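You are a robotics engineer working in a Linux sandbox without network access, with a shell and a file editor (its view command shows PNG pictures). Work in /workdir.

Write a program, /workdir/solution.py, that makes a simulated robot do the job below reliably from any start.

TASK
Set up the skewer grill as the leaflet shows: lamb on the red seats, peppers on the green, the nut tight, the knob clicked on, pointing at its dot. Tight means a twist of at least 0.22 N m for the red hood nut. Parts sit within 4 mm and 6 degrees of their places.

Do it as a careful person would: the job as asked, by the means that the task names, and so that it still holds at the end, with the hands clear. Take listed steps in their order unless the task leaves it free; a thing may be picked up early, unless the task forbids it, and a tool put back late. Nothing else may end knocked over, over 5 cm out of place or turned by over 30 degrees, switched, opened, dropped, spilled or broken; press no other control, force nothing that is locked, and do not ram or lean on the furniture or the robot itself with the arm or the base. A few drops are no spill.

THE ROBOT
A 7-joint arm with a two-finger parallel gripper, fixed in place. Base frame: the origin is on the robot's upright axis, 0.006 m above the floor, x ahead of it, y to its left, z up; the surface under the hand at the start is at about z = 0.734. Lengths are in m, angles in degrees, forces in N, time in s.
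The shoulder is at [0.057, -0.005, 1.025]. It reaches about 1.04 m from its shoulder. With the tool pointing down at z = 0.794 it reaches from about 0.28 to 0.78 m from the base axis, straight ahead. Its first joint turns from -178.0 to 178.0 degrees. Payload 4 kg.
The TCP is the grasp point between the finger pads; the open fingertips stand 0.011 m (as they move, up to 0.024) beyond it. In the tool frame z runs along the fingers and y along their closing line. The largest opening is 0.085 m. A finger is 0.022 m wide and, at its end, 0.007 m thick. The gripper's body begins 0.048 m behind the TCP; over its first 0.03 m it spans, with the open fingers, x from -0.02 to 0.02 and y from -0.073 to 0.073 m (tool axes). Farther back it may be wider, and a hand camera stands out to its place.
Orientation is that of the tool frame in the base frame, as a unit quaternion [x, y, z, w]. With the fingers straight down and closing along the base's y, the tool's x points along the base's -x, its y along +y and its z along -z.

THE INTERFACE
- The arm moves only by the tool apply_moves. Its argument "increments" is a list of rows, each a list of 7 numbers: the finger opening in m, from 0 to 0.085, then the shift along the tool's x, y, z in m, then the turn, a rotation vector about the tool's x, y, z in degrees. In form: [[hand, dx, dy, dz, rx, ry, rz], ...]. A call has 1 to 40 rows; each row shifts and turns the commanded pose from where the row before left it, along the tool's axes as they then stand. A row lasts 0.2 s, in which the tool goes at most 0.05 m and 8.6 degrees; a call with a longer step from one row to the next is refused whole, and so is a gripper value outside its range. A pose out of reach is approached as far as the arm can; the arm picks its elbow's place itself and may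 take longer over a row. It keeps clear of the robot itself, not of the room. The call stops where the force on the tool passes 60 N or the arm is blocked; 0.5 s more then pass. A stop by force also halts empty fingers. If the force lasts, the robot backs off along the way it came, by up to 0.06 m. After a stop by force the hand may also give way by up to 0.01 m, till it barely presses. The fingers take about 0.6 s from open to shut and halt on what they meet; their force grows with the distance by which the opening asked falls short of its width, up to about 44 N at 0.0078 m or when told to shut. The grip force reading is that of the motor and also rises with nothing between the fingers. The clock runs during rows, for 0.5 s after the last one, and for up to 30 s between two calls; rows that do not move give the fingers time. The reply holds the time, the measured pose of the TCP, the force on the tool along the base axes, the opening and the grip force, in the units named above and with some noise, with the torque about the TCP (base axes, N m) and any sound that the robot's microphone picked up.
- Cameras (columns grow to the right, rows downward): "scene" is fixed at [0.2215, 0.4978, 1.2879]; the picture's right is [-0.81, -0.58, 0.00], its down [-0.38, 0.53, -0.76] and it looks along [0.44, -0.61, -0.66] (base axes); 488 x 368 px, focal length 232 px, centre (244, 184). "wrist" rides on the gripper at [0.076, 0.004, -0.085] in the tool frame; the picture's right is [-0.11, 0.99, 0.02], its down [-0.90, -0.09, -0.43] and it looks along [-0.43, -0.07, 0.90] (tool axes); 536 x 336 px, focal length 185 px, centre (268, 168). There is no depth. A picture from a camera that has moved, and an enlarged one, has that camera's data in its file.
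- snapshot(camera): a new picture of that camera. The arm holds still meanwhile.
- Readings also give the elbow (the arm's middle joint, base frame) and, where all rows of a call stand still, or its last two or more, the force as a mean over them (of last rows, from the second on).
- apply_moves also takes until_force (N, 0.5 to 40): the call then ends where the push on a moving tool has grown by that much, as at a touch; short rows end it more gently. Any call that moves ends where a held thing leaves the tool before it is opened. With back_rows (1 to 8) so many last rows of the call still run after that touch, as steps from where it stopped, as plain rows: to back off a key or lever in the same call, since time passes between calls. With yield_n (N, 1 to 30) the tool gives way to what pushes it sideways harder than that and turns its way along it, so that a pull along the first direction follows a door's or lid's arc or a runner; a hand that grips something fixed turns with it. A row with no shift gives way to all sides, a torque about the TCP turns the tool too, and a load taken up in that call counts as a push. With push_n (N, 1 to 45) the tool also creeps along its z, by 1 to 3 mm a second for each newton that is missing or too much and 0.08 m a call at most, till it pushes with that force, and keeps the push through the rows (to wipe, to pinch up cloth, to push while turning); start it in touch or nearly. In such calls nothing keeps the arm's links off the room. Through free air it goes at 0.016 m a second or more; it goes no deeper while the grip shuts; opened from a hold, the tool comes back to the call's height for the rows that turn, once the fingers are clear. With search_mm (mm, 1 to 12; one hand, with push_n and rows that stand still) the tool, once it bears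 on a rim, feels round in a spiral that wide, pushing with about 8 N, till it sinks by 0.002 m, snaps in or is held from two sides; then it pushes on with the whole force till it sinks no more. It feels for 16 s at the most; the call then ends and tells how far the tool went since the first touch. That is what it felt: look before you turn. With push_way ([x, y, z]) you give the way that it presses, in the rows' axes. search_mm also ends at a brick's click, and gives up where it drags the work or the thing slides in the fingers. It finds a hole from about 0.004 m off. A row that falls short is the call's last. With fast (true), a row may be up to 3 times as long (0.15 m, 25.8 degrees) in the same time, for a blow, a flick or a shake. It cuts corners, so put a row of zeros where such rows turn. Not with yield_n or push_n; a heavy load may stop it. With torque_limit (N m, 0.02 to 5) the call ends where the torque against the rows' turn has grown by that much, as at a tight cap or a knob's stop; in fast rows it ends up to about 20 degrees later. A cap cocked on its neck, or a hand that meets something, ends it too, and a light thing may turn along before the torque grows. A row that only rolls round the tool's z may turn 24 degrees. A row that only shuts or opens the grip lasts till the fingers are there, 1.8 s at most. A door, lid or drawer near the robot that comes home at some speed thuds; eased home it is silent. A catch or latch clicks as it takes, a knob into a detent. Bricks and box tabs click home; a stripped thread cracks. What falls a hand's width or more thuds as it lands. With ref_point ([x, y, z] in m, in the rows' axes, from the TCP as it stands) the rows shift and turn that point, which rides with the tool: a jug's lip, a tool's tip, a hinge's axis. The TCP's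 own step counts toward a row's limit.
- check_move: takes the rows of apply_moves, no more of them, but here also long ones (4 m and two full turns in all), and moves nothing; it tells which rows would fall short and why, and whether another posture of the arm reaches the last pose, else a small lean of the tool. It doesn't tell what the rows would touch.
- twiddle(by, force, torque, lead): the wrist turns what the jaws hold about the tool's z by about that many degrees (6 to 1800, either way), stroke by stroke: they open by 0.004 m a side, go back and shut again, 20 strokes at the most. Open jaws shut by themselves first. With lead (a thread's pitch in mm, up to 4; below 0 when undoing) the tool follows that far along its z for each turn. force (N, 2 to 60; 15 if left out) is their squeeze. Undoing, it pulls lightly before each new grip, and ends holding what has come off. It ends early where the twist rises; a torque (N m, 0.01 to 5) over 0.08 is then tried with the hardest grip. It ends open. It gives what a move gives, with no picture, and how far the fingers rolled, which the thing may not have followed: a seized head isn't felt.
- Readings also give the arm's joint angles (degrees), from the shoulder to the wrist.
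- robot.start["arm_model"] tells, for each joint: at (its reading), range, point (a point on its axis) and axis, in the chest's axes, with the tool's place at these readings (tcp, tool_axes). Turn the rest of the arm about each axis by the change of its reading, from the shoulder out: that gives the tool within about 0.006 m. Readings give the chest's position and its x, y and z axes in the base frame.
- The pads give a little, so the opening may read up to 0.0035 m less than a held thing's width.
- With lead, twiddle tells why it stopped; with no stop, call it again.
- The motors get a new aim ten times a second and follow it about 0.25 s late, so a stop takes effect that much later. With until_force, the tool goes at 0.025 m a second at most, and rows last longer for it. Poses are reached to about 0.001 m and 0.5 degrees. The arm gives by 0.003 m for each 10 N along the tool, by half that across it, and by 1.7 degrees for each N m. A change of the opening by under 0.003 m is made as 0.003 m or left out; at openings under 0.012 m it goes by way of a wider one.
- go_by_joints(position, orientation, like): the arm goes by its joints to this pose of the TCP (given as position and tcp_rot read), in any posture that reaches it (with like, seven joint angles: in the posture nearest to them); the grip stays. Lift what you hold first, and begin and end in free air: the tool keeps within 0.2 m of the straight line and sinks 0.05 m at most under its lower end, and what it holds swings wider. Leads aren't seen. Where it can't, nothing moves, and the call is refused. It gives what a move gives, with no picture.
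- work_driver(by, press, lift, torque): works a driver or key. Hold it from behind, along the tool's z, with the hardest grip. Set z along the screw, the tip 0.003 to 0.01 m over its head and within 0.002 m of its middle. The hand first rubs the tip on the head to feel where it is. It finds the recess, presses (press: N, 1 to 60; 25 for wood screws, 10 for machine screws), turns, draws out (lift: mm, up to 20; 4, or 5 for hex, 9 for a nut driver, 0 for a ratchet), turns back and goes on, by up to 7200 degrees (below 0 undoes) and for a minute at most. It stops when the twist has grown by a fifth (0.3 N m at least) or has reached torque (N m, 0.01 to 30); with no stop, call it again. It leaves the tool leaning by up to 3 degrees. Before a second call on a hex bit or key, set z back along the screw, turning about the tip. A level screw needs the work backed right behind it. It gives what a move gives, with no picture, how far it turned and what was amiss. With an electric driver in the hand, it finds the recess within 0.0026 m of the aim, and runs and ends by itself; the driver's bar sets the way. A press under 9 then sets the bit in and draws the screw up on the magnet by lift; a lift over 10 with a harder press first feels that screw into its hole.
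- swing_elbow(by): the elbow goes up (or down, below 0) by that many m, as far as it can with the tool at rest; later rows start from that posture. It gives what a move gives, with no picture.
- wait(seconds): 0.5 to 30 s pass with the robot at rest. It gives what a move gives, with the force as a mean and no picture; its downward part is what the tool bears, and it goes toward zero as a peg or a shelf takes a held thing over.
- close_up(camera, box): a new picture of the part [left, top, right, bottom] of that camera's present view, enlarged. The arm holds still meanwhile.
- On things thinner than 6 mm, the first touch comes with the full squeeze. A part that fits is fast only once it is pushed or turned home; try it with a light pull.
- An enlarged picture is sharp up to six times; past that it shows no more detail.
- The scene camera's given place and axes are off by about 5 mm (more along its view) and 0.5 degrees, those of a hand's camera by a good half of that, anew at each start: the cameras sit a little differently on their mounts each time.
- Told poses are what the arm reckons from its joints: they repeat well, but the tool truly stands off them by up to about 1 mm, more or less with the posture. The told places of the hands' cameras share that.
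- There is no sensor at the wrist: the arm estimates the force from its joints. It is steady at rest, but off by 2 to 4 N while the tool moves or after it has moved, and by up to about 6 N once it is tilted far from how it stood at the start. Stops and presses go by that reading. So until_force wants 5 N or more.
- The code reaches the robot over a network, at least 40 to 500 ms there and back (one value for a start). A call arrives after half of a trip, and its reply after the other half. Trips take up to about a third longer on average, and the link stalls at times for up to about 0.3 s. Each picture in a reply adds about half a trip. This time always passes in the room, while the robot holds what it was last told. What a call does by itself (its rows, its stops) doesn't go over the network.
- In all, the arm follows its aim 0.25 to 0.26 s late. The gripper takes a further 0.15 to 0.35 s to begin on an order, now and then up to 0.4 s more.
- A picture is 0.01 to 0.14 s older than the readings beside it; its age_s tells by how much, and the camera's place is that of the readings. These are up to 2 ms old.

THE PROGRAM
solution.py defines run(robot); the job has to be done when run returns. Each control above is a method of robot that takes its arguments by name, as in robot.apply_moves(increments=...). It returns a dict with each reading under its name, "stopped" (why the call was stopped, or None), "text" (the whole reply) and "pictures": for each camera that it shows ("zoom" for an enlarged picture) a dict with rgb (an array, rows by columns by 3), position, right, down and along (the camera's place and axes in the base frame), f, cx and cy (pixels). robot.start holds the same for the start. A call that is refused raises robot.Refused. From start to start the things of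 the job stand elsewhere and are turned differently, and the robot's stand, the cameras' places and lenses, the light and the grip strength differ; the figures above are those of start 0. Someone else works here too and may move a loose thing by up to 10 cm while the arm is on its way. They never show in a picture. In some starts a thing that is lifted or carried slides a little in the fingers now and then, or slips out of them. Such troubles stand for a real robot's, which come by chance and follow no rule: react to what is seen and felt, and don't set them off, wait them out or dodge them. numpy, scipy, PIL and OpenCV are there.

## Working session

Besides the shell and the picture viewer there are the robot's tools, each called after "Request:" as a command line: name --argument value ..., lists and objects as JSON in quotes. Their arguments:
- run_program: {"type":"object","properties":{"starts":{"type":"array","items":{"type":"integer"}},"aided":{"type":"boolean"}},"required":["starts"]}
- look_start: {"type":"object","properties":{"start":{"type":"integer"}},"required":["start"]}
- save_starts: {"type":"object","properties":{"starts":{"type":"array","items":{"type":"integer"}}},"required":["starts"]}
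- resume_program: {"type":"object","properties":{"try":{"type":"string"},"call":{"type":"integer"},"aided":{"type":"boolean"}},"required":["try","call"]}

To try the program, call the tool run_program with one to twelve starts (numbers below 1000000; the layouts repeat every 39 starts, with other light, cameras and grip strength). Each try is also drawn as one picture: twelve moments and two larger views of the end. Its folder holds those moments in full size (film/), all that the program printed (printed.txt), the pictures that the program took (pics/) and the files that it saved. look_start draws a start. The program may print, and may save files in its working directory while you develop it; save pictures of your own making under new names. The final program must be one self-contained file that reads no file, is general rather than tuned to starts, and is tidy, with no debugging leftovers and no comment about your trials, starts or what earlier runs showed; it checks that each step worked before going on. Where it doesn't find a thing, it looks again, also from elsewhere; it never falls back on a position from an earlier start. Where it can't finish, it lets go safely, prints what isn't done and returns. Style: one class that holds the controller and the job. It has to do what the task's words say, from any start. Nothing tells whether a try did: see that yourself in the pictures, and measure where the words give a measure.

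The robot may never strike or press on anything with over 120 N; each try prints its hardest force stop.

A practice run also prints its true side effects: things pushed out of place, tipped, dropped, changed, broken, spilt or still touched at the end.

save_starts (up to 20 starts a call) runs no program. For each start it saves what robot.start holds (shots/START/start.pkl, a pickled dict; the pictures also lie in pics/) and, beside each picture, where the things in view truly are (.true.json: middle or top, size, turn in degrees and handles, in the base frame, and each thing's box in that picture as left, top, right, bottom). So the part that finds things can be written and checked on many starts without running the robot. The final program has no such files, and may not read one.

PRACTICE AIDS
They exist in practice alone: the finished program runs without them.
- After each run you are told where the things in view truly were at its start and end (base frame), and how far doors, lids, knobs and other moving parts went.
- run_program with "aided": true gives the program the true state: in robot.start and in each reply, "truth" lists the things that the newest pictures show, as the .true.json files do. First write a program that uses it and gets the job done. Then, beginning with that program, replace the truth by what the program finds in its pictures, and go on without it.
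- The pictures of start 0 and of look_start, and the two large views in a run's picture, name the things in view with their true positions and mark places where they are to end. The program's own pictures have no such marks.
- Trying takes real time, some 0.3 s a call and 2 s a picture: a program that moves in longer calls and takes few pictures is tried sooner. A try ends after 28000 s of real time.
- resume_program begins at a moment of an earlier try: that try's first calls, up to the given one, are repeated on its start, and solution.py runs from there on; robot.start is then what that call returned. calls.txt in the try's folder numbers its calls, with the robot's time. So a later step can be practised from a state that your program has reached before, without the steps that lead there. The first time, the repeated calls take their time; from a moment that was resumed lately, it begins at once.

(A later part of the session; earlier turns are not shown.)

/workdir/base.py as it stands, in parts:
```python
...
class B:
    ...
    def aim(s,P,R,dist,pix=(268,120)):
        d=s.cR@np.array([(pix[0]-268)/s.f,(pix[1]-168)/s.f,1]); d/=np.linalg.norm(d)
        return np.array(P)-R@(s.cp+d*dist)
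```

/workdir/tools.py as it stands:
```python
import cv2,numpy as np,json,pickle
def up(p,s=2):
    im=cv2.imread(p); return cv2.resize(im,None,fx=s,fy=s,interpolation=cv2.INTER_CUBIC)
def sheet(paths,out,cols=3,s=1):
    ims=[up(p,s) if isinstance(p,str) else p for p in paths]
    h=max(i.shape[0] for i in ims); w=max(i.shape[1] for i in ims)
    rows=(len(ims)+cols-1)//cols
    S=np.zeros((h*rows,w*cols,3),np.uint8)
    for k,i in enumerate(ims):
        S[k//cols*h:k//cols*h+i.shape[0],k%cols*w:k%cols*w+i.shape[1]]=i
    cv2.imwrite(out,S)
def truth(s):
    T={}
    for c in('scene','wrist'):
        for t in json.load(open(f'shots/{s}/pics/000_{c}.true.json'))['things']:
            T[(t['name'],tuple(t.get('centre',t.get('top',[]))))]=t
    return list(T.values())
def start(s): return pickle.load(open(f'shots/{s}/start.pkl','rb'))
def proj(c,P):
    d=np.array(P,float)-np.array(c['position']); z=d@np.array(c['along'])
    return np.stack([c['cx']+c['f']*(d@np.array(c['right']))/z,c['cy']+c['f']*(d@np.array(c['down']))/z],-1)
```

```bash
cd /workdir; mkdir -p src dev
cat > mk.sh <<'E'
#!/bin/bash
cd /workdir; cat src/[0-9]*.py > main.py; cat main.py "$@" > solution.py; python3 -m py_compile solution.py
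E
chmod +x mk.sh
cat > src/00_head.py <<'E'
"""Sets up the skewer grill: cups, guard, skewers, hood, then nut and knob.

Every part is found by fitting a model of its shape to several pictures of the
hand camera, which is first calibrated on the grill. Grips and ways are planned
against a model of the hand and of all that was seen. Each step is checked by
sight or touch, and done again if it failed. Lengths are in metres and angles in
degrees; shapes are given at nominal size and scaled by the measured grill.
"""
import functools
import itertools
from types import SimpleNamespace as Record

import cv2
import numpy as np
from scipy import ndimage
from scipy.spatial.transform import Rotation

MM = 0.001
X, Y, Z = np.eye(3)
OPEN = 0.085

E
cat > src/10_geometry.py <<'E'

# ---------------------------------------------------------------- geometry

def norm(v):
    return np.sqrt(np.sum(np.square(v), axis=-1))


def unit(v):
    return v / np.maximum(norm(v), 1e-12)[..., None]


def dot(a, b):
    return np.sum(a * b, axis=-1)


def apply(matrix, v):
    return np.einsum('...ij,...j->...i', matrix, v)


def transposed(matrix):
    return np.swapaxes(matrix, -1, -2)


def wrap(angle):
    return (angle + 180) % 360 - 180


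def rotation(vector):
    """Matrices of rotation vectors."""
    vector = np.asarray(vector, float)
    matrices = Rotation.from_rotvec(vector.reshape(-1, 3), degrees=True).as_matrix()
    return matrices.reshape(vector.shape + (3,))


def about(axis, angle):
    return rotation(axis * np.asarray(angle, float)[..., None])


def rotation_vector(matrix):
    return Rotation.from_matrix(matrix).as_rotvec(degrees=True)


def angle_between(a, b):
    return np.degrees(np.arccos(np.clip(dot(unit(a), unit(b)), -1, 1)))


def swing(a, b):
    """The shortest rotation that takes direction a to direction b."""
    return about(unit(np.cross(a, b)), angle_between(a, b))


def direction(azimuth, lean=90):
    """Unit vectors that lean from the upright towards an azimuth."""
    azimuth, lean = np.broadcast_arrays(np.radians(azimuth), np.radians(lean))
    return np.stack([np.sin(lean) * np.cos(azimuth), np.sin(lean) * np.sin(azimuth), np.cos(lean)], -1)


def azimuth_of(v):
    return np.degrees(np.arctan2(v[..., 1], v[..., 0]))


def frame(z, towards=(0.8, 0.59, 0.11)):
    """Axes with the given z, and with x as near as can be to 'towards'."""
    z, towards = np.broadcast_arrays(unit(z), towards)
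    y = unit(np.cross(z, towards))
    return np.stack([np.cross(y, z), y, z], -1)


def grid(*values):
    """All combinations of the values, one flat array for each."""
    return [g.ravel() for g in np.meshgrid(*values, indexing='ij')]


def box(centre, axes, half):
    return Record(centre=centre, axes=axes, half=np.array(half), round=False)


def cylinder(origin, axis, radius, low, high):
    return Record(centre=origin + axis * (low + high) / 2, axes=frame(axis),
                  half=np.array([radius, (high - low) / 2]), round=True)


def distance_to(solid, points):
    """Signed distance from points to a box or cylinder."""
    local = np.abs((points - solid.centre) @ solid.axes)
    if solid.round:
        local = np.stack([np.hypot(local[..., 0], local[..., 1]), local[..., 2]], -1)
    beyond = local - solid.half
    return norm(np.maximum(beyond, 0)) + np.minimum(beyond.max(-1), 0)


def clearance(balls, positions, axes, solids, enough=0.03):
    """For each pose, the gap between the solids and balls (x, y, z, radius) that ride on the pose."""
    gaps = np.full(len(positions), enough)
    cells = np.unique(np.floor(balls[:, :3] / 0.07 + 0.5), axis=0, return_inverse=True)[1].ravel()
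    for cell in range(cells.max() + 1):
        group = balls[cells == cell]
        middle = group[:, :3].mean(0)
        reach = np.max(norm(group[:, :3] - middle) + group[:, 3])
        middles = positions + axes @ middle
        for solid in solids:
            near = np.flatnonzero(distance_to(solid, middles) - reach < gaps)
            if len(near):
                points = positions[near, None] + group[:, :3] @ transposed(axes[near])
                gaps[near] = np.minimum(gaps[near], (distance_to(solid, points) - group[:, 3]).min(1))
    return gaps


def ball_row(start, end, radius):
    count = int(norm(np.subtract(end, start)) / max(radius, 0.005)) + 2
    return np.column_stack([np.linspace(start, end, count), np.full(count, radius)])


def fingertip(gap):
    """How far the fingertips stand beyond the TCP at an opening."""
    return np.sqrt(0.0572 ** 2 - (gap / 2 - 0.005) ** 2) - 0.0329


def finger_balls(gap):
    """The fingers and their links as balls in the tool frame."""
    tip, rows = fingertip(gap), []
    for side in (-1, 1):
        pad, back, joint, knuckle = side * (gap / 2 + np.array([0.0035, 0.010, 0.008, 0.025]))
        for x in (-1, -1 / 3, 1 / 3, 1):
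            rows.append(ball_row((x * 0.0078, pad, tip - 0.003), (x * 0.0078, pad, tip - 0.036), 0.0036))
        for x in (-1, 0, 1):
            rows += [ball_row((x * 0.004, back, tip - 0.011), (x * 0.004, back, tip - 0.04), 0.004),
                     ball_row((x * 0.013, joint, tip - 0.044), (x * 0.013, side * 0.013, -0.078), 0.007),
                     ball_row((x * 0.008, joint, tip - 0.044), (x * 0.008, knuckle, tip - 0.051), 0.007),
                     ball_row((x * 0.008, knuckle, tip - 0.051), (x * 0.008, side * 0.067, tip - 0.108), 0.007)]
    return np.vstack(rows)


def body_balls(camera_housing):
    """The palm, the wrist and what is mounted on them as balls in the tool frame."""
    rows = [ball_row((0, -0.015, -0.068), (0, 0.015, -0.068), 0.019),
            ball_row((0, -0.05, -0.095), (0, 0.05, -0.095), 0.02),
            ball_row((0, 0, -0.138), (0, 0, -0.31), 0.05),
            ball_row((0.04, 0, -0.15), camera_housing, 0.014),
            ball_row(camera_housing - 0.008 * Y, camera_housing + 0.008 * Y, 0.028),
            ball_row((0.072, -0.028, -0.198), (0.072, 0.028, -0.198), 0.033)]
    rows += [ball_row((-0.051, y, -0.112), (-0.051, y, -0.142), 0.017) for y in (-0.008, 0.008)]
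    return np.vstack(rows)


# ---------------------------------------------------------------- the arm

def link_motions(arm, joints):
    """Rotation and shift of each link against the arm's zero posture."""
    turned, shift, motions = np.eye(3), np.zeros(3), []
    for axis, point, angle in zip(arm.axis, arm.point, np.moveaxis(joints, -1, 0)):
        step = about(axis, angle)
        shift = shift + apply(turned, point - step @ point)
        turned = turned @ step
        motions.append((turned, shift))
    return motions


def upright_arm(model, chest):
    """The told arm model, brought to the zero posture and into the base frame."""
    arm = Record(axis=unit(np.array(model['axis'])), point=np.array(model['point']) + chest)
    motions = link_motions(arm, -np.array(model['at']))
    turned, shift = motions[-1]
    return Record(axis=np.array([r @ a for (r, _), a in zip(motions, arm.axis)]),
                  point=np.array([r @ p + t for (r, t), p in zip(motions, arm.point)]),
                  tcp=turned @ (np.array(model['tcp']) + chest) + shift,
                  tool=turned @ np.array(model['tool_axes']).T,
                  limits=np.array(model['range']))


def forward(arm, joints):
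    """TCP, tool axes, elbow and wrist at joint angles."""
    motions = link_motions(arm, joints)
    elbow, wrist = (motions[j][0] @ arm.point[j] + motions[j][1] for j in (3, 5))
    turned, shift = motions[-1]
    return turned @ arm.tcp + shift, turned @ arm.tool, elbow, wrist


def inverse(arm, positions, axes, swivel):
    """Joint angles for tool poses with the third joint at 'swivel'; NaN where out of reach."""
    def wrist_at(angles):
        turned, shift = link_motions(arm, angles)[3]
        return turned @ arm.point[5] + shift

    wrist = positions + axes @ (arm.tool.T @ (arm.point[5] - arm.tcp))
    upper, lower = arm.point[[3, 5], 2] - arm.point[[1, 3], 2]
    span = wrist - np.append(arm.point[0, :2], arm.point[1, 2])
    shoulder = wrist - span
    joints = np.zeros((len(wrist), 4))
    joints[:, 2] = swivel
    length = norm(span)
    for _ in range(6):
        cosine = (length ** 2 - upper ** 2 - lower ** 2) / (2 * upper * lower)
        joints[:, 3] = np.degrees(np.arccos(np.clip(cosine, -1, 1)))
        reached = wrist_at(joints) - shoulder
        ahead, aside = reached[:, 0], reached[:, 1]
        wanted = np.sqrt(np.maximum(norm(span[:, :2]) ** 2 - aside ** 2, 0))
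        joints[:, 1] += np.degrees(np.arctan2(wanted, span[:, 2]) - np.arctan2(ahead, reached[:, 2]))
        length = length + norm(span) - norm(reached)
    joints[:, 0] = wrap(azimuth_of(span) - azimuth_of(wrist_at(joints) - shoulder))
    rest = transposed(link_motions(arm, joints)[3][0]) @ axes @ arm.tool.T
    hand = np.degrees([-np.arctan2(rest[:, 1, 2], rest[:, 0, 2]), np.arccos(np.clip(rest[:, 2, 2], -1, 1)),
                       -np.arctan2(rest[:, 2, 1], -rest[:, 2, 0])]).T
    missed = norm(wrist_at(joints) - wrist) > 0.002
    return np.where(missed[:, None], np.nan, np.hstack([joints, hand]))


def postures(arm, positions, axes):
    """Joint angles (postures x poses x 7) for several elbow places and both ways of the wrist."""
    joints = np.array([inverse(arm, positions, axes, swivel) for swivel in (0, -30, 30, -60, 60)])
    flipped = joints * [1, 1, 1, 1, 1, -1, 1] + [0, 0, 0, 0, 180, 0, 180]
    return np.concatenate([joints, wrap(flipped)])


def strain(arm, joints):
    """How awkward postures are; infinite at the joints' ends."""
    room = np.minimum(joints - arm.limits[:, 0], arm.limits[:, 1] - joints)
    room[..., 3] = np.minimum(room[..., 3], (joints[..., 3] - 12) / 2)
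    cost = (np.sum(np.maximum(1 - room / 22, 0) ** 2, -1) * 3 + np.abs(joints[..., 2]) / 100
            + np.maximum(1 - np.abs(joints[..., 5]) / 25, 0) * 3)
    return np.where(np.all(room > 5, -1), cost, np.inf)

E
cat > dev/t_ik.py <<'E'
import sys; sys.path.insert(0,'/workdir')
from tools import *; from main import *; import time
np.set_printoptions(precision=4,suppress=True)
for s in (0,5,24):
    d=start(s); arm=upright_arm(d['arm_model'],np.array(d['chest position']))
    if s==0: print(arm)
    for s2 in (1,2,20):
        e=start(s2); p,R,el,w=forward(arm,np.array(e['joint angles'])); print(p-e['position'],rotation_vector(R.T@Rotation.from_quat(e['tcp_rot']).as_matrix()),el-e['elbow'], inverse(arm,p[None],R[None],e['joint angles'][2])[0]-e['joint angles'])
P=np.random.rand(3000,3)*[.5,.8,.4]+[.3,-.4,.75]; R=frame(-direction(np.random.rand(3000)*360,np.random.rand(3000)*40),np.random.randn(3000,3))
t=time.time();Q=postures(arm,P,R);print(time.time()-t,np.isfinite(strain(arm,Q)).mean(1))
ok=np.isfinite(Q[6,:,0]);p,r,_,_=forward(arm,Q[6,ok]);print(abs(p-P[ok]).max(),abs(r-R[ok]).max())
print(np.array(start(24)['arm_model']['tool_axes']),Rotation.from_quat(start(24)['tcp_rot']).as_matrix())
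E
./mk.sh; python3 dev/t_ik.py
```

```text
namespace(axis=array([[ 0.    ,  0.    ,  1.    ],
       [-0.    ,  1.    , -0.    ],
       [ 0.0001,  0.    , -1.    ],
       [-0.0001,  1.    ,  0.    ],
       [ 0.0001,  0.    , -1.    ],
       [-0.0001,  1.    ,  0.0001],
       [ 0.0001,  0.0001, -1.    ]]), point=array([[ 0.06  , -0.0001,  0.8964],
       [ 0.06  , -0.0055,  1.0248],
       [ 0.06  , -0.0118,  1.2352],
       [ 0.06  , -0.0055,  1.4456],
       [ 0.0599,  0.0009,  1.6539],
       [ 0.06  ,  0.001 ,  1.7599],
       [ 0.0599,  0.0012,  1.9273]]), tcp=array([0.0599, 0.0012, 2.0694]), tool=array([[-1.    ,  0.    , -0.0001],
       [-0.    , -1.    , -0.0001],
       [-0.0001, -0.0001,  1.    ]]), limits=array([[-175.,  175.],
       [-126.,  126.],
       [-175.,  175.],
       [   2.,  145.],
       [-175.,  175.],
       [-117.,  117.],
       [-175.,  175.]]))
[ 0.0003  0.     -0.    ] [-0.0337  0.0994  0.0724] [-0.0003 -0.0002  0.0002] [ 0.0558  0.0038  0.      0.0069  0.008  -0.0148 -0.0608]
[-0.0001 -0.0002 -0.0002] [ 0.0193 -0.0187 -0.0369] [-0.0001 -0.     -0.0003] [ 0.0557  0.0012  0.      0.0077  0.006  -0.0162 -0.0612]
[-0.0002 -0.0006  0.0001] [-0.0351  0.0357 -0.0697] [0.0001 0.     0.0005] [ 0.0592 -0.0011  0.     -0.0002 -0.001  -0.0124 -0.058 ]
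[ 0.0002 -0.0002 -0.0001] [-0.0404  0.0897  0.0591] [-0.0004 -0.0003  0.0002] [ 0.032   0.0076  0.      0.0091  0.0106  0.0011 -0.0347]
[-0.0002 -0.0004 -0.0002] [ 0.0139 -0.0293 -0.0506] [-0.0003 -0.0002 -0.0003] [ 0.0316  0.006   0.      0.0082  0.0099  0.0019 -0.0345]
[-0.0004 -0.0007  0.0001] [-0.0355  0.0234 -0.0852] [ 0.     -0.      0.0004] [ 0.0286  0.0038  0.     -0.0074  0.0084  0.0143 -0.0286]
[0.0003 0.0003 0.    ] [-0.0318  0.0885  0.0722] [-0.0002  0.0001  0.0003] [ 0.063   0.0164  0.     -0.0035  0.0101  0.0146 -0.0609]
[-0.0001  0.0001 -0.0001] [ 0.0219 -0.0296 -0.0371] [-0.0001  0.0002 -0.0002] [ 0.0618  0.0134  0.     -0.0029  0.0086  0.0139 -0.0615]
[-0.0001 -0.0003  0.0001] [-0.0339  0.0221 -0.0701] [0.0003 0.0003 0.0006] [ 0.0557  0.0086  0.     -0.0135  0.0012  0.0177 -0.0566]
0.08117222785949707 [0.6907 0.6783 0.6817 0.653  0.6557 0.4133 0.5343 0.5263 0.6167 0.597 ]
0.0018190419884017706 0.0004973127906318098
[[-1.      0.0013 -0.0018]
 [ 0.0013  1.      0.0031]
 [ 0.0018  0.0031 -1.    ]] [[-1.     0.002  0.002]
 [ 0.002  1.     0.004]
 [-0.002  0.004 -1.   ]]
```

```bash
cd /workdir; cat > src/20_pictures.py <<'E'

# ---------------------------------------------------------------- pictures

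def project(view, points):
    """Pixel (column, row) and depth of points."""
    local = (points - view.eye) @ view.axes
    depth = np.maximum(local[..., 2], 0.005)
    return view.middle + view.f * local[..., :2] / depth[..., None], depth


def rays(view, pixels):
    slopes = (np.asarray(pixels, float) - view.middle) / view.f
    return unit(np.concatenate([slopes, np.ones_like(slopes[..., :1])], -1) @ view.axes.T)


def on_level(view, pixels, height):
    """Where the rays of pixels meet a level plane."""
    way = rays(view, pixels)
    return view.eye + way * ((height - view.eye[2]) / np.minimum(way[..., 2], -0.05))[..., None]


def mount(view, error):
    """Sets a view's camera from its told place and the mounting error (shift in mm, turn)."""
    view.eye = view.told_eye + view.told_axes @ error[:3] * MM
    view.axes = view.told_axes @ rotation(error[3:])
    return view


def view_of(picture, error):
    return mount(Record(rgb=np.asarray(picture['rgb']), f=picture['f'],
                        middle=np.array([picture['cx'], picture['cy']]) - 0.5,
                        told_eye=np.array(picture['position']),
                        told_axes=np.array([picture[key] for key in ('right', 'down', 'along')]).T), error)


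def outside_balls(view, centres, radii):
    """Mask of the pixels that no ball covers."""
    mask = np.ones(view.rgb.shape[:2], np.uint8)
    ways = centres - view.eye
    rims = centres[:, None] + (direction(np.arange(0, 360, 30)) @ transposed(frame(ways))) * radii[:, None, None]
    pixels, depth = project(view, rims)
    for polygon in pixels[depth.min(1) > 0.01]:
        cv2.fillConvexPoly(mask, np.round(polygon).astype(np.int32), 0)
    return mask > 0

E
cat > src/50_arm.py <<'E'

class GrillJob:
    """The robot's controller and the job."""

    def __init__(self, robot):
        self.robot = robot
        start = robot.start
        self.arm = upright_arm(start['arm_model'], np.array(start['chest position']))
        self.read(start)
        self.aim = (self.position, self.axes)
        self.opening = OPEN
        self.mounting_error = np.zeros(6)
        self.camera = view_of(start['pictures']['wrist'], self.mounting_error)
        tool = np.array(start['arm_model']['tool_axes']).T
        tool = np.array(start['chest axes']).T @ tool
        self.camera.told_eye = tool.T @ (self.camera.told_eye - self.position)
        self.camera.told_axes = tool.T @ self.camera.told_axes
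        mount(self.camera, self.mounting_error)
        self.body = body_balls(self.camera.eye - 0.04 * self.camera.axes[:, 2])
        self.table = 0.74
        self.held = None

    # ------------------------------------------------------------ moving

    def read(self, reply):
        self.reply = reply
        self.position = np.array(reply['position'])
        self.axes = Rotation.from_quat(reply['tcp_rot']).as_matrix()
        self.joints = np.array(reply['joint angles'])
        self.gap = reply['finger_gap']
        return reply

    def hand(self, gap=None):
        """The hand and what it holds as balls in the tool frame."""
        return np.vstack([finger_balls(self.gap if gap is None else gap), self.body])

    def solids(self):
        return [box(np.array([0.8, 0, self.table]), np.eye(3), (0.6, 1.5, 0.0))] + self.extra

    def posture_clearance(self, joints, balls, solids):
        """The gap of the hand and the forearm to the solids in each posture."""
        positions, axes, elbow, wrist = forward(self.arm, joints)
        forearm = ball_row((0, 0, 0), (0, 0, 0.315), 0.065)
        return np.minimum(clearance(balls, positions, axes, solids),
                          clearance(forearm, wrist, frame(elbow - wrist), solids))

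    def raised(self, joints):
        """Postures like the given one, with the tool higher up and, where need be, nearer."""
        position, axes, _, _ = forward(self.arm, joints)
        found = [joints]
        for rise in (0.06, 0.13, 0.21, 0.3, 0.4):
            if position[2] + rise > self.table + 0.58:
                break
            places = position + rise * Z - np.outer(np.arange(0, 0.22, 0.03), unit(position * (X + Y)))
            options = inverse(self.arm, places, np.array([axes] * len(places)), joints[2])
            if joints[5] < 0:
                options = wrap(options * [1, 1, 1, 1, 1, -1, 1] + [0, 0, 0, 0, 180, 0, 180])
            good = np.isfinite(strain(self.arm, options)) & (np.abs(options - joints).max(1) < 120)
            found += list(options[good][:1])
        return found

    def route(self, goal):
        """Postures by which the arm gets to a goal posture without touching anything."""
        balls, solids = self.hand(), self.solids()
        margin = min(0.025, 0.8 * self.posture_clearance(np.array([self.joints, goal]), balls, solids).min() - MM)

        @functools.cache
        def free(a, b):
            way = np.linspace(a, b, int(np.abs(np.subtract(a, b)).max() / 2) + 4)
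            return self.posture_clearance(way[1:-1], balls, solids).min() >= margin

        def length(path):
            return sum(norm((b - a) * [3, 3, 2, 2, 1, 1, 0.5]) for a, b in itertools.pairwise(path))

        pairs = list(itertools.product(self.raised(self.joints), self.raised(goal)))
        paths = [[self.joints, a, b, goal] for a, b in pairs]
        for a, b in pairs:
            tucked = np.array([(a[0] + b[0]) / 2, 5, 0, 65, 0, 80, (a[6] + b[6]) / 2])
            paths.append([self.joints, a, tucked, b, goal])
        for path in sorted(paths, key=length):
            if all(free(tuple(a), tuple(b)) for a, b in itertools.pairwise(path)):
                return [b for a, b in itertools.pairwise(path) if a is not b]
        raise RuntimeError('no free way for the arm')

    def swing_to(self, joints, position, axes, depth=0):
        """One move by the joints; one that the robot refuses is made in halves."""
        try:
            self.read(self.robot.go_by_joints(position=position.tolist(), like=joints.tolist(),
                                              orientation=Rotation.from_matrix(axes).as_quat().tolist()))
        except self.robot.Refused as refusal:
            self.note('refused', refusal)
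            if depth == 2:
                raise RuntimeError(f'the arm cannot go there: {refusal}') from refusal
            half = (self.joints + joints) / 2
            self.swing_to(half, *forward(self.arm, half)[:2], depth + 1)
            self.swing_to(joints, position, axes, depth + 1)
        self.aim = (position, axes)
        if self.reply['stopped']:
            self.aim = (self.position, self.axes)
            raise RuntimeError(f'the arm was stopped: {self.reply["stopped"]}')

    def travel(self, joints, position, axes):
        for via in self.route(joints)[:-1]:
            self.swing_to(via, *forward(self.arm, via)[:2])
        self.swing_to(joints, position, axes)

    # ------------------------------------------------------------ looking

    def settle(self):
        return self.read(self.robot.wait(seconds=0.5))

    def shoot(self, points, grain):
        """A picture that holds the points, tiled from close-ups so that a pixel spans 'grain' at most."""
        size = np.array(self.camera.rgb.shape[1::-1], float)
        pixels, depth = project(self.camera, (points - self.position) @ self.axes)
        low, high = np.clip(pixels.min(0), 0, size - 1), np.clip(pixels.max(0) + 1, 1, size)
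        zoom = np.clip(depth.mean() / self.camera.f / grain, 1, 6)
        tiles = np.maximum(np.ceil((high - low) * zoom / size - 0.2), 1)
        zoom = min(np.min(tiles * size / (high - low)), 6)
        tiles = np.minimum(tiles, np.floor(zoom + 0.25))
        step = size / max(zoom, tiles.max())
        corner = np.clip((low + high - tiles * step) / 2, 0, np.maximum(size - tiles * step, 0))
        pictures = [[self.robot.close_up(camera='wrist', box=[*map(float, at), *map(float, np.minimum(at + step, size))])
                     ['pictures']['zoom'] for at in (corner + step * (column, row) for column in range(int(tiles[0])))]
                    for row in range(int(tiles[1]))]
        view = view_of(pictures[0][0], self.mounting_error)
        view.rgb = np.vstack([np.hstack([picture['rgb'] for picture in row]) for row in pictures])
        view.tool_axes = view.told_axes @ self.camera.told_axes.T
        view.tool_position = view.told_eye - view.tool_axes @ self.camera.told_eye
        view.gap = self.gap
        return view

    def go_and_face(self, target, ways, distance, penalty=0.0, sideways=None):
        """Brings the camera to the best of several places from which it sees a target."""
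        sight = unit(np.array([-0.14, 0, 1]))
        index, spin = grid(np.arange(len(ways)), np.arange(0, 360, 15))
        axes = frame(-ways[index]) @ about(Z, spin) @ frame(sight, X).T
        eyes = target + (ways * np.reshape(distance, (-1, 1)))[index]
        positions = eyes - axes @ self.camera.eye
        joints = postures(self.arm, positions, axes)
        cost = strain(self.arm, joints) + np.nan_to_num(np.abs(joints - self.joints).max(-1)) / 200
        cost += np.broadcast_to(penalty, len(ways))[index]
        if sideways is not None:
            cost += angle_between(axes[:, :, 1], sideways) / 10
        cost[:, clearance(self.hand(), positions, axes, self.solids()) < 0.025] = np.inf
        posture, best = np.unravel_index(np.argmin(cost), cost.shape)
        if np.isinf(cost[posture, best]):
            raise RuntimeError('no place to look from')
        self.travel(joints[posture, best], positions[best], axes[best])
        self.settle()
E
cat > dev/survey.py <<'E'

import pickle,time,traceback
def disc(c,r,lo,hi):
    d=direction(np.arange(0,360,20))*r
    return np.vstack([c+d+lo*Z,c+d+hi*Z])
def run(robot):
    L=open('log.txt','w'); np.set_printoptions(precision=3,suppress=True,linewidth=200); t0=time.time()
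    def note(s,*a): print('%.0f'%(time.time()-t0),s.reply['time_s'],*a,file=L,flush=True)
    GrillJob.note=note
    j=GrillJob(robot); D={'camera':j.camera}
    try:
        T=robot.start['truth']; g=[t for t in T if t['name']=='skewer grill'][0]
        k=g['size'][2]/.228; j.table=g['foot_top_z'][0]
        G=np.array(g['centre'])+direction(g['yaw']+90)*.026*k; G[2]=j.table
        j.extra=[cylinder(G,Z,.02,0,.228*k),box(np.array([.8,0,j.table]),np.eye(3),(.6,1.5,.17)),box(np.array([1.2,0,j.table]),np.eye(3),(.42,1.5,.3))]
        def shot(tag,c,pts,az,lean,dist,side,grain):
            a,l=grid(np.arange(0,360,15),np.arange(0,50,5)); ways=direction(a,l)
            j.go_and_face(c,ways,dist,angle_between(ways,direction(az,lean))/5,side)
            j.note(tag,j.position,(j.position-j.aim[0])*1e3,rotation_vector(j.axes.T@j.aim[1]),j.joints)
            D[tag]=j.shoot(pts,grain); j.note(D[tag].rgb.shape,D[tag].f)
        c=np.array([.55,.15,.74]); shot('over',c,c+np.array([[a,b,0] for a in(-.3,.3) for b in(-.6,.6)]),195,10,.58,-direction(105),.0014)
        c=G+.04*Z; b=azimuth_of(G)
        for i,(az,lean,dist,side) in enumerate(((180,30,.33,-90),(90,32,.33,0),(-90,32,.33,180),(180,25,.42,70))):
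            shot('cal%d'%i,c,disc(c,.15,0,0),b+az,lean,dist,direction(b+side),.0005)
        for n,keys in(('L',('cup','guard','nut')),('R',('lamb','pepper'))):
            P=np.array([t['centre'] for t in T if any(x in t['name'] for x in keys)]); c=(P.min(0)+P.max(0))/2; c[2]=j.table+.03; b=azimuth_of(c)
            for i,(az,lean) in enumerate(((180,5),(130,30),(230,30))):
                shot('%s%d'%(n,i),c,disc(c,.24,0,0),b+az,lean,.46,direction(b-90),.0009)
        c=np.array([.85,.1,.85]); shot('leaf',c,disc(c,.3,-.1,.15),180,45,.55,-Y,.0011)
    except Exception: traceback.print_exc(file=L)
    pickle.dump(D,open('D.pkl','wb')); L.close()
E
./mk.sh dev/survey.py
```

```text
(no output)
```

Request:
run_program --starts '[0,2]' --aided true

```text
start 0: the program ran to its end; ended at 98 s after 55 calls; force stops 0; side effects: none; picture: runs/007_start0/film.png
truly, at the start (base frame, m): skewer grill middle [0.521, 0.03, 0.852], turned -107.0 degrees; drip cup middle [0.497, 0.352, 0.759], turned 123.0 degrees; drip cup middle [0.457, 0.277, 0.756], turned -84.0 degrees; drip cup middle [0.51, 0.171, 0.759], turned 109.0 degrees; drip cup middle [0.638, 0.31, 0.759], turned -11.0 degrees; drip cup middle [0.572, 0.265, 0.759], turned -74.0 degrees; drip cup middle [0.571, 0.164, 0.759], turned 69.0 degrees; lamb skewer middle [0.622, -0.175, 0.822], turned -106.0 degrees; pepper skewer middle [0.584, -0.312, 0.822], turned -133.0 degrees; lamb skewer middle [0.589, -0.209, 0.822], turned -110.0 degrees; pepper skewer middle [0.499, -0.303, 0.762], turned 7.0 degrees; lamb skewer middle [0.655, -0.293, 0.75], turned 20.0 degrees; pepper skewer middle [0.682, -0.395, 0.751], turned -77.0 degrees; heater guard middle [0.809, 0.316, 0.801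], turned -164.0 degrees; grill hood middle [0.362, -0.246, 0.76], turned 12.0 degrees; red hood nut middle [0.764, 0.164, 0.745], turned 103.0 degrees
truly, at the end (base frame, m): skewer grill middle [0.521, 0.03, 0.852], turned -107.0 degrees; drip cup middle [0.497, 0.352, 0.759], turned 123.0 degrees; drip cup middle [0.457, 0.277, 0.756], turned -84.0 degrees; drip cup middle [0.51, 0.171, 0.759], turned 109.0 degrees; drip cup middle [0.638, 0.31, 0.759], turned -11.0 degrees; drip cup middle [0.572, 0.265, 0.759], turned -74.0 degrees; drip cup middle [0.571, 0.164, 0.759], turned 69.0 degrees; lamb skewer middle [0.622, -0.175, 0.822], turned -106.0 degrees; pepper skewer middle [0.584, -0.312, 0.822], turned -133.0 degrees; lamb skewer middle [0.589, -0.209, 0.822], turned -110.0 degrees; pepper skewer middle [0.499, -0.303, 0.762], turned 7.0 degrees; lamb skewer middle [0.655, -0.293, 0.75], turned 20.0 degrees; pepper skewer middle [0.682, -0.395, 0.751], turned -77.0 degrees; heater guard middle [0.809, 0.316, 0.801], turned -164.0 degrees; grill hood middle [0.362, -0.246, 0.76], turned 12.0 degrees; red hood nut middle [0.764, 0.164, 0.745], turned 103.0 degrees

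start 2: the program ran to its end; ended at 103 s after 52 calls; force stops 0; side effects: none; picture: runs/007_start2/film.png
truly, at the start (base frame, m): skewer grill middle [0.51, 0.054, 0.857], turned -106.0 degrees; drip cup middle [0.443, 0.442, 0.774], turned -111.0 degrees; drip cup middle [0.39, 0.333, 0.763], turned 115.0 degrees; drip cup middle [0.432, 0.254, 0.774], turned -145.0 degrees; drip cup middle [0.544, 0.409, 0.774], turned -113.0 degrees; drip cup middle [0.507, 0.304, 0.774], turned 58.0 degrees; drip cup middle [0.518, 0.213, 0.774], turned -40.0 degrees; lamb skewer middle [0.563, -0.097, 0.829], turned -87.0 degrees; pepper skewer middle [0.569, -0.226, 0.829], turned -87.0 degrees; lamb skewer middle [0.512, -0.168, 0.773], turned -12.0 degrees; pepper skewer middle [0.511, -0.259, 0.774], turned -22.0 degrees; lamb skewer middle [0.567, -0.183, 0.829], turned -87.0 degrees; pepper skewer middle [0.533, -0.359, 0.769], turned 105.0 degrees; heater guard middle [0.698, 0.365, 0.821], turned -32.0 degrees; grill hood middle [0.357, -0.204, 0.772], turned -66.0 degrees; red hood nut middle [0.622, 0.277, 0.77], turned 103.0 degrees
truly, at the end (base frame, m): skewer grill middle [0.51, 0.054, 0.857], turned -106.0 degrees; drip cup middle [0.443, 0.442, 0.774], turned -111.0 degrees; drip cup middle [0.39, 0.333, 0.763], turned 115.0 degrees; drip cup middle [0.432, 0.254, 0.774], turned -145.0 degrees; drip cup middle [0.544, 0.409, 0.774], turned -113.0 degrees; drip cup middle [0.507, 0.304, 0.774], turned 58.0 degrees; drip cup middle [0.518, 0.213, 0.774], turned -40.0 degrees; lamb skewer middle [0.563, -0.097, 0.829], turned -87.0 degrees; pepper skewer middle [0.569, -0.226, 0.829], turned -87.0 degrees; lamb skewer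 middle [0.512, -0.168, 0.773], turned -12.0 degrees; pepper skewer middle [0.511, -0.259, 0.774], turned -22.0 degrees; lamb skewer middle [0.567, -0.183, 0.829], turned -87.0 degrees; pepper skewer middle [0.533, -0.359, 0.769], turned 105.0 degrees; heater guard middle [0.698, 0.365, 0.821], turned -32.0 degrees; grill hood middle [0.357, -0.204, 0.772], turned -66.0 degrees; red hood nut middle [0.622, 0.277, 0.77], turned 103.0 degrees
```

```bash
cd /workdir; python3 -V; cat runs/007*/log.txt; tail -5 runs/008*/log.txt; python3 -c "
from tools import *
D=pickle.load(open('runs/008_start2/D.pkl','rb'))
def fit(im): s=min(536/im.shape[1],400/im.shape[0]); return cv2.resize(im[...,::-1],None,fx=s,fy=s,interpolation=cv2.INTER_AREA)
sheet([fit(v.rgb) for k,v in D.items() if k!='camera'],'v/a.png',3)"
```

```text
Python 3.13.15
5 9.2 over [0.41  0.109 1.207] [0.352 0.22  0.181] [ 0.092 -0.129 -0.135] [15.7 -5.2 -1.1 84.6 -0.3 82.5  4.4]
6 9.2 (672, 1072, 3) 446.1
9 14.6 cal0 [0.425 0.019 0.985] [-0.246  0.4    0.194] [0.026 0.105 0.186] [  8.   -2.3   4.8 126.1   1.1  33.4   2.7]
10 14.6 (672, 536, 3) 563.5
13 20.2 cal1 [0.543 0.085 1.009] [-0.101 -0.151 -0.449] [ 0.102  0.065 -0.207] [21.9 31.6 -1.2 74.5 21.1 83.2 62.3]
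13 20.2 (672, 536, 3) 524.4
19 30.4 cal2 [ 0.545 -0.041  1.01 ] [ 0.395 -0.167  0.42 ] [-0.15  -0.086 -0.017] [-17.3  29.2   1.5  78.5 -22.1  79.6 -60.8]
20 30.4 (672, 1072, 3) 738.3
27 44.6 cal3 [ 0.462 -0.005  1.093] [ 0.723  0.224 -0.227] [-0.1   -0.241  0.094] [ -8.3   0.2  -4.  100.4  -4.9  62.3 164.2]
28 44.6 (672, 536, 3) 706.0
33 55.6 L0 [0.542 0.23  1.123] [ 0.012 -0.086  0.445] [0.217 0.    0.284] [26.7 21.1  0.4 67.6  1.7 78.5 -4.9]
34 55.6 (672, 536, 3) 485.1
36 60.6 L1 [0.42  0.327 1.06 ] [ 0.656 -0.217  0.421] [-0.025  0.344 -0.061] [ 64.2  19.    1.1  91.4  37.3  69.3 -53.8]
37 60.6 (672, 536, 3) 503.6
41 68.2 L2 [0.526 0.068 1.064] [-0.022  0.067 -0.107] [-0.183  0.173  0.103] [-12.7  14.6   1.   96.9 -38.4  65.6  47.1]
41 68.2 (672, 536, 3) 509.3
44 72.7 R0 [ 0.507 -0.241  1.122] [-0.309 -0.356  0.046] [-0.009 -0.082  0.047] [-27.2  17.    2.4  73.6  -1.4  76.4   5.7]
44 72.7 (672, 536, 3) 486.3
47 78.4 R1 [ 0.491 -0.081  1.057] [-0.234  0.057  0.246] [ 0.003  0.098 -0.046] [ 12.   11.   -1.4 103.4  40.   64.2 -58.8]
48 78.4 (672, 536, 3) 503.2
53 87.2 R2 [ 0.363 -0.304  1.056] [-0.164  0.088  0.144] [-0.102  0.357 -0.071] [-68.2   8.8   2.  106.7 -41.1  62.5  65.8]
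53 87.2 (672, 536, 3) 496.0
58 97.1 leaf [0.484 0.106 1.127] [-0.046  0.088 -0.054] [ 0.008 -0.161  0.201] [  32.9  -11.3    1.2  124.7 -123.1  -30.8  104.7]
59 97.1 (672, 1072, 3) 552.8
5 9.4 over [0.408 0.103 1.205] [ 0.27   0.45  -0.041] [0.084 0.341 0.096] [13.2 -5.5 -2.2 85.2 -0.8 82.6  6. ]
6 9.4 (672, 1072, 3) 436.6
9 15.6 cal0 [0.391 0.038 0.987] [-0.144  0.2    0.606] [-0.036  0.146  0.019] [  7.1  -9.3  -2.  134.2   6.4  27.7  -7.1]
10 15.6 (672, 536, 3) 570.7
14 22.0 cal1 [0.535 0.106 1.025] [-0.169  0.044  0.232] [ 0.085 -0.269 -0.287] [24.1 31.2 -1.4 72.1 20.5 86.6 61.1]
14 22.0 (672, 536, 3) 540.8
19 31.1 cal2 [ 0.526 -0.012  1.025] [-0.052 -0.2    0.264] [ 0.085  0.004 -0.064] [-15.6  25.3   0.2  82.  -21.9  79.1 -63.9]
20 31.1 (672, 536, 3) 542.3
27 45.0 cal3 [0.454 0.023 1.109] [-0.141 -0.252 -0.267] [ 0.122 -0.026 -0.282] [ -8.   -1.3  -8.6  99.   -3.5  64.7 158.2]
27 45.0 (672, 536, 3) 713.4
33 55.6 L0 [0.464 0.27  1.135] [-0.2    0.011 -0.273] [-0.015  0.183  0.203] [32.1 14.2 -2.  75.   0.4 78.   2.6]
34 55.6 (672, 536, 3) 496.5
37 62.1 L1 [0.314 0.345 1.068] [0.028 0.082 0.125] [0.138 0.288 0.01 ] [ 77.3  11.7  -1.8 100.7  39.5  70.2 -69.9]
38 62.1 (672, 536, 3) 502.4
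43 71.4 L2 [0.444 0.119 1.068] [-0.002 -0.152 -0.315] [ 0.013 -0.007  0.006] [ -8.7   3.7   0.6 110.3 -40.4  62.5  60.7]
43 71.4 (672, 536, 3) 511.1
46 77.1 R0 [ 0.448 -0.194  1.136] [ 0.324  0.189 -0.065] [ 0.175  0.014 -0.168] [-26.1   6.9   2.   84.1  -1.9  76.3   4.2]
47 77.1 (672, 536, 3) 498.2
50 83.5 R1 [ 0.435 -0.027  1.071] [-0.162 -0.171 -0.372] [-0.157  0.04  -0.069] [ 21.4   5.4  -3.4 107.4  38.4  71.7 -66.6]
51 83.5 (672, 536, 3) 508.0
56 92.7 R2 [ 0.325 -0.291  1.073] [ 0.511  0.031 -0.361] [-0.199  0.29  -0.048] [-72.2   9.7   3.1 101.6 -37.   75.5  62.2]
57 92.7 (672, 536, 3) 523.0
61 101.8 leaf [0.482 0.101 1.123] [0.203 0.042 0.14 ] [-0.092 -0.004 -0.104] [  28.5  -11.7   -1.3  125.6 -124.4  -28.8  106.2]
63 101.8 (672, 1072, 3) 553.9tail: cannot open 'runs/008*/log.txt' for reading: No such file or directory
Traceback (most recent call last):
  File "<string>", line 3, in <module>
    D=pickle.load(open('runs/008_start2/D.pkl','rb'))
                  ~~~~^^^^^^^^^^^^^^^^^^^^^^^^^^^^^^
FileNotFoundError: [Errno 2] No such file or directory: 'runs/008_start2/D.pkl'
```

View /workdir/v/a.png

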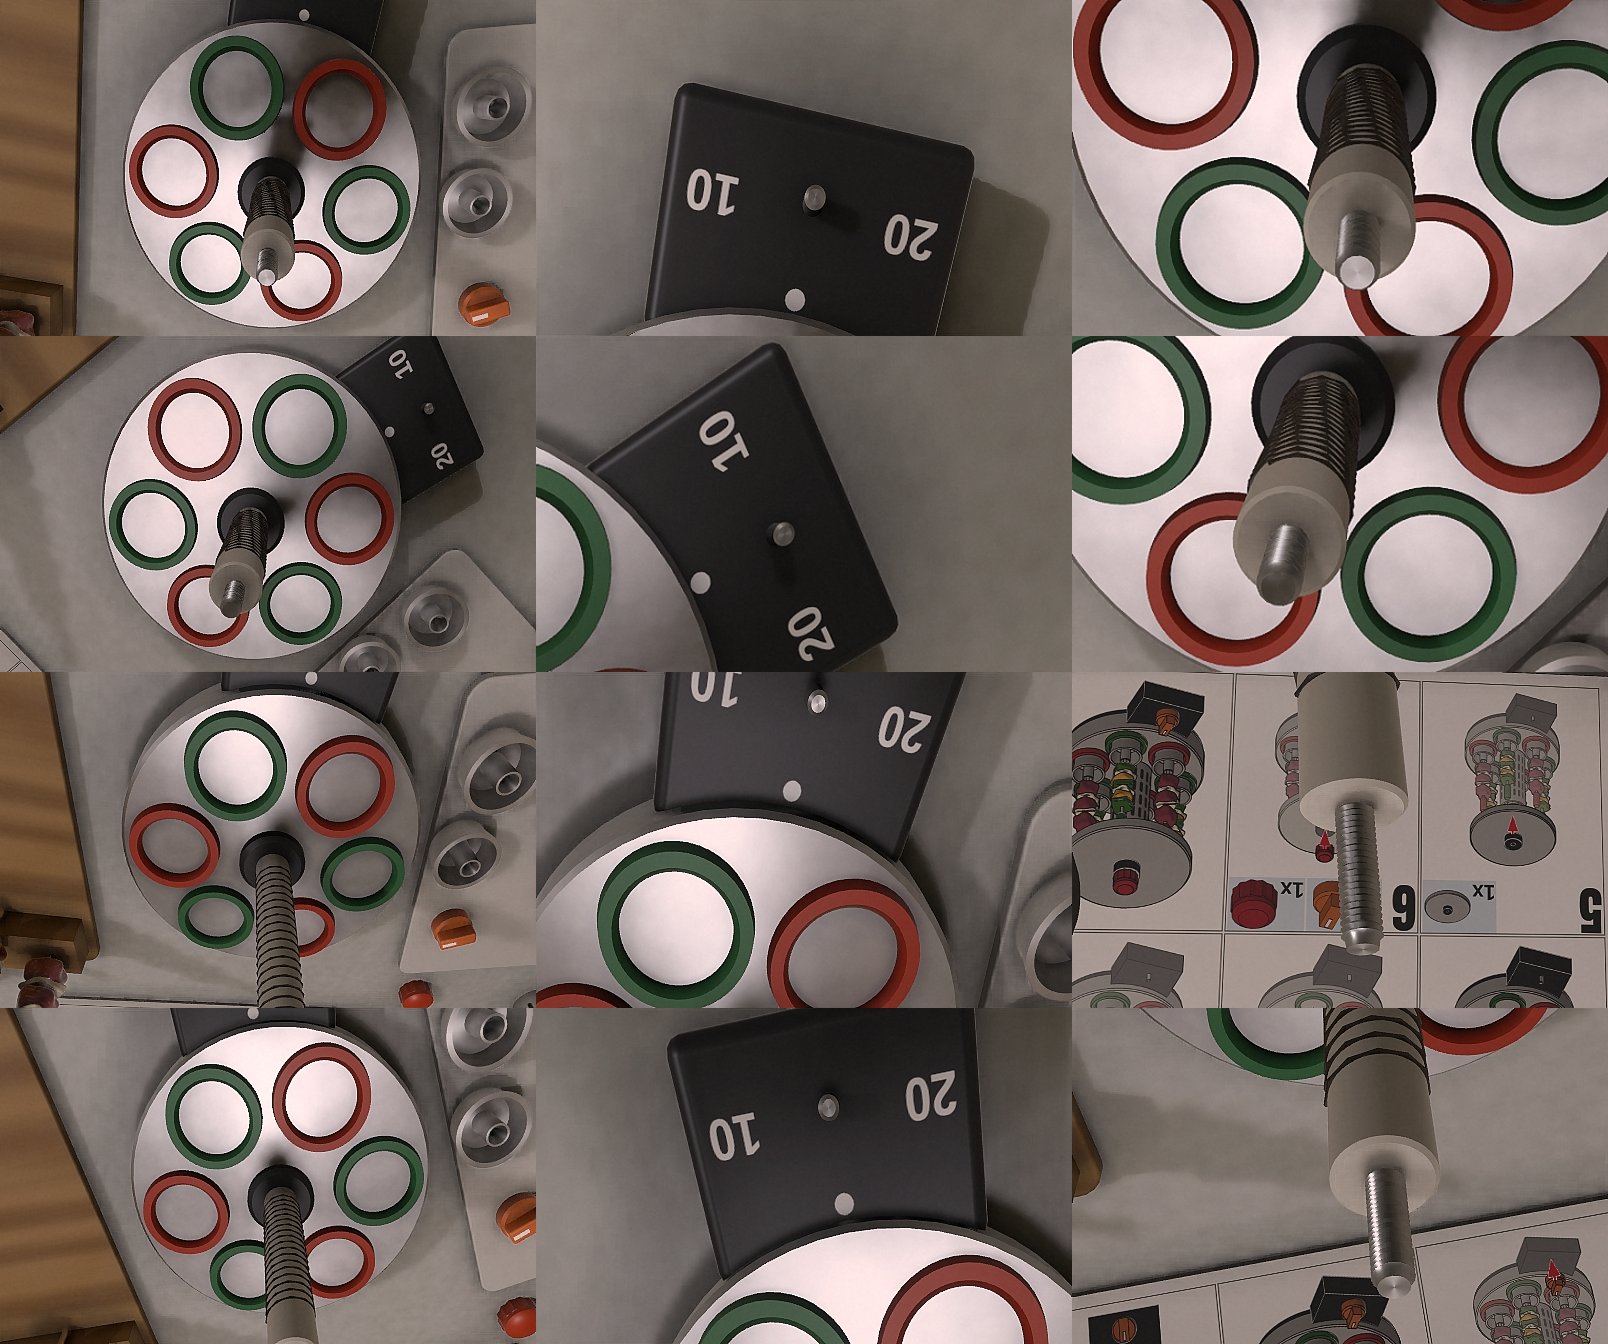

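```bash
cd /workdir; cat >> tools.py <<'E'
import glob
def fitim(im,w=536,h=400,rgb=True):
    s=min(w/im.shape[1],h/im.shape[0]); return cv2.resize(np.ascontiguousarray(im[...,::-1] if rgb else im),None,fx=s,fy=s,interpolation=cv2.INTER_AREA)
def survey(s): return pickle.load(open(sorted(glob.glob(f'/workdir/runs/*_start{s}/D.pkl'))[-1],'rb'))
def label(im,t): cv2.putText(im,str(t),(5,20),0,.6,(0,255,255),2); return im
E
python3 -c "
from tools import *
D=survey(2)
sheet([fitim(D[k].rgb,400,500) for k in ('over','cal0','cal1','cal3','L0','L1','R0','R2')],'v/a.png',4)"
```

```text
(no output)
```

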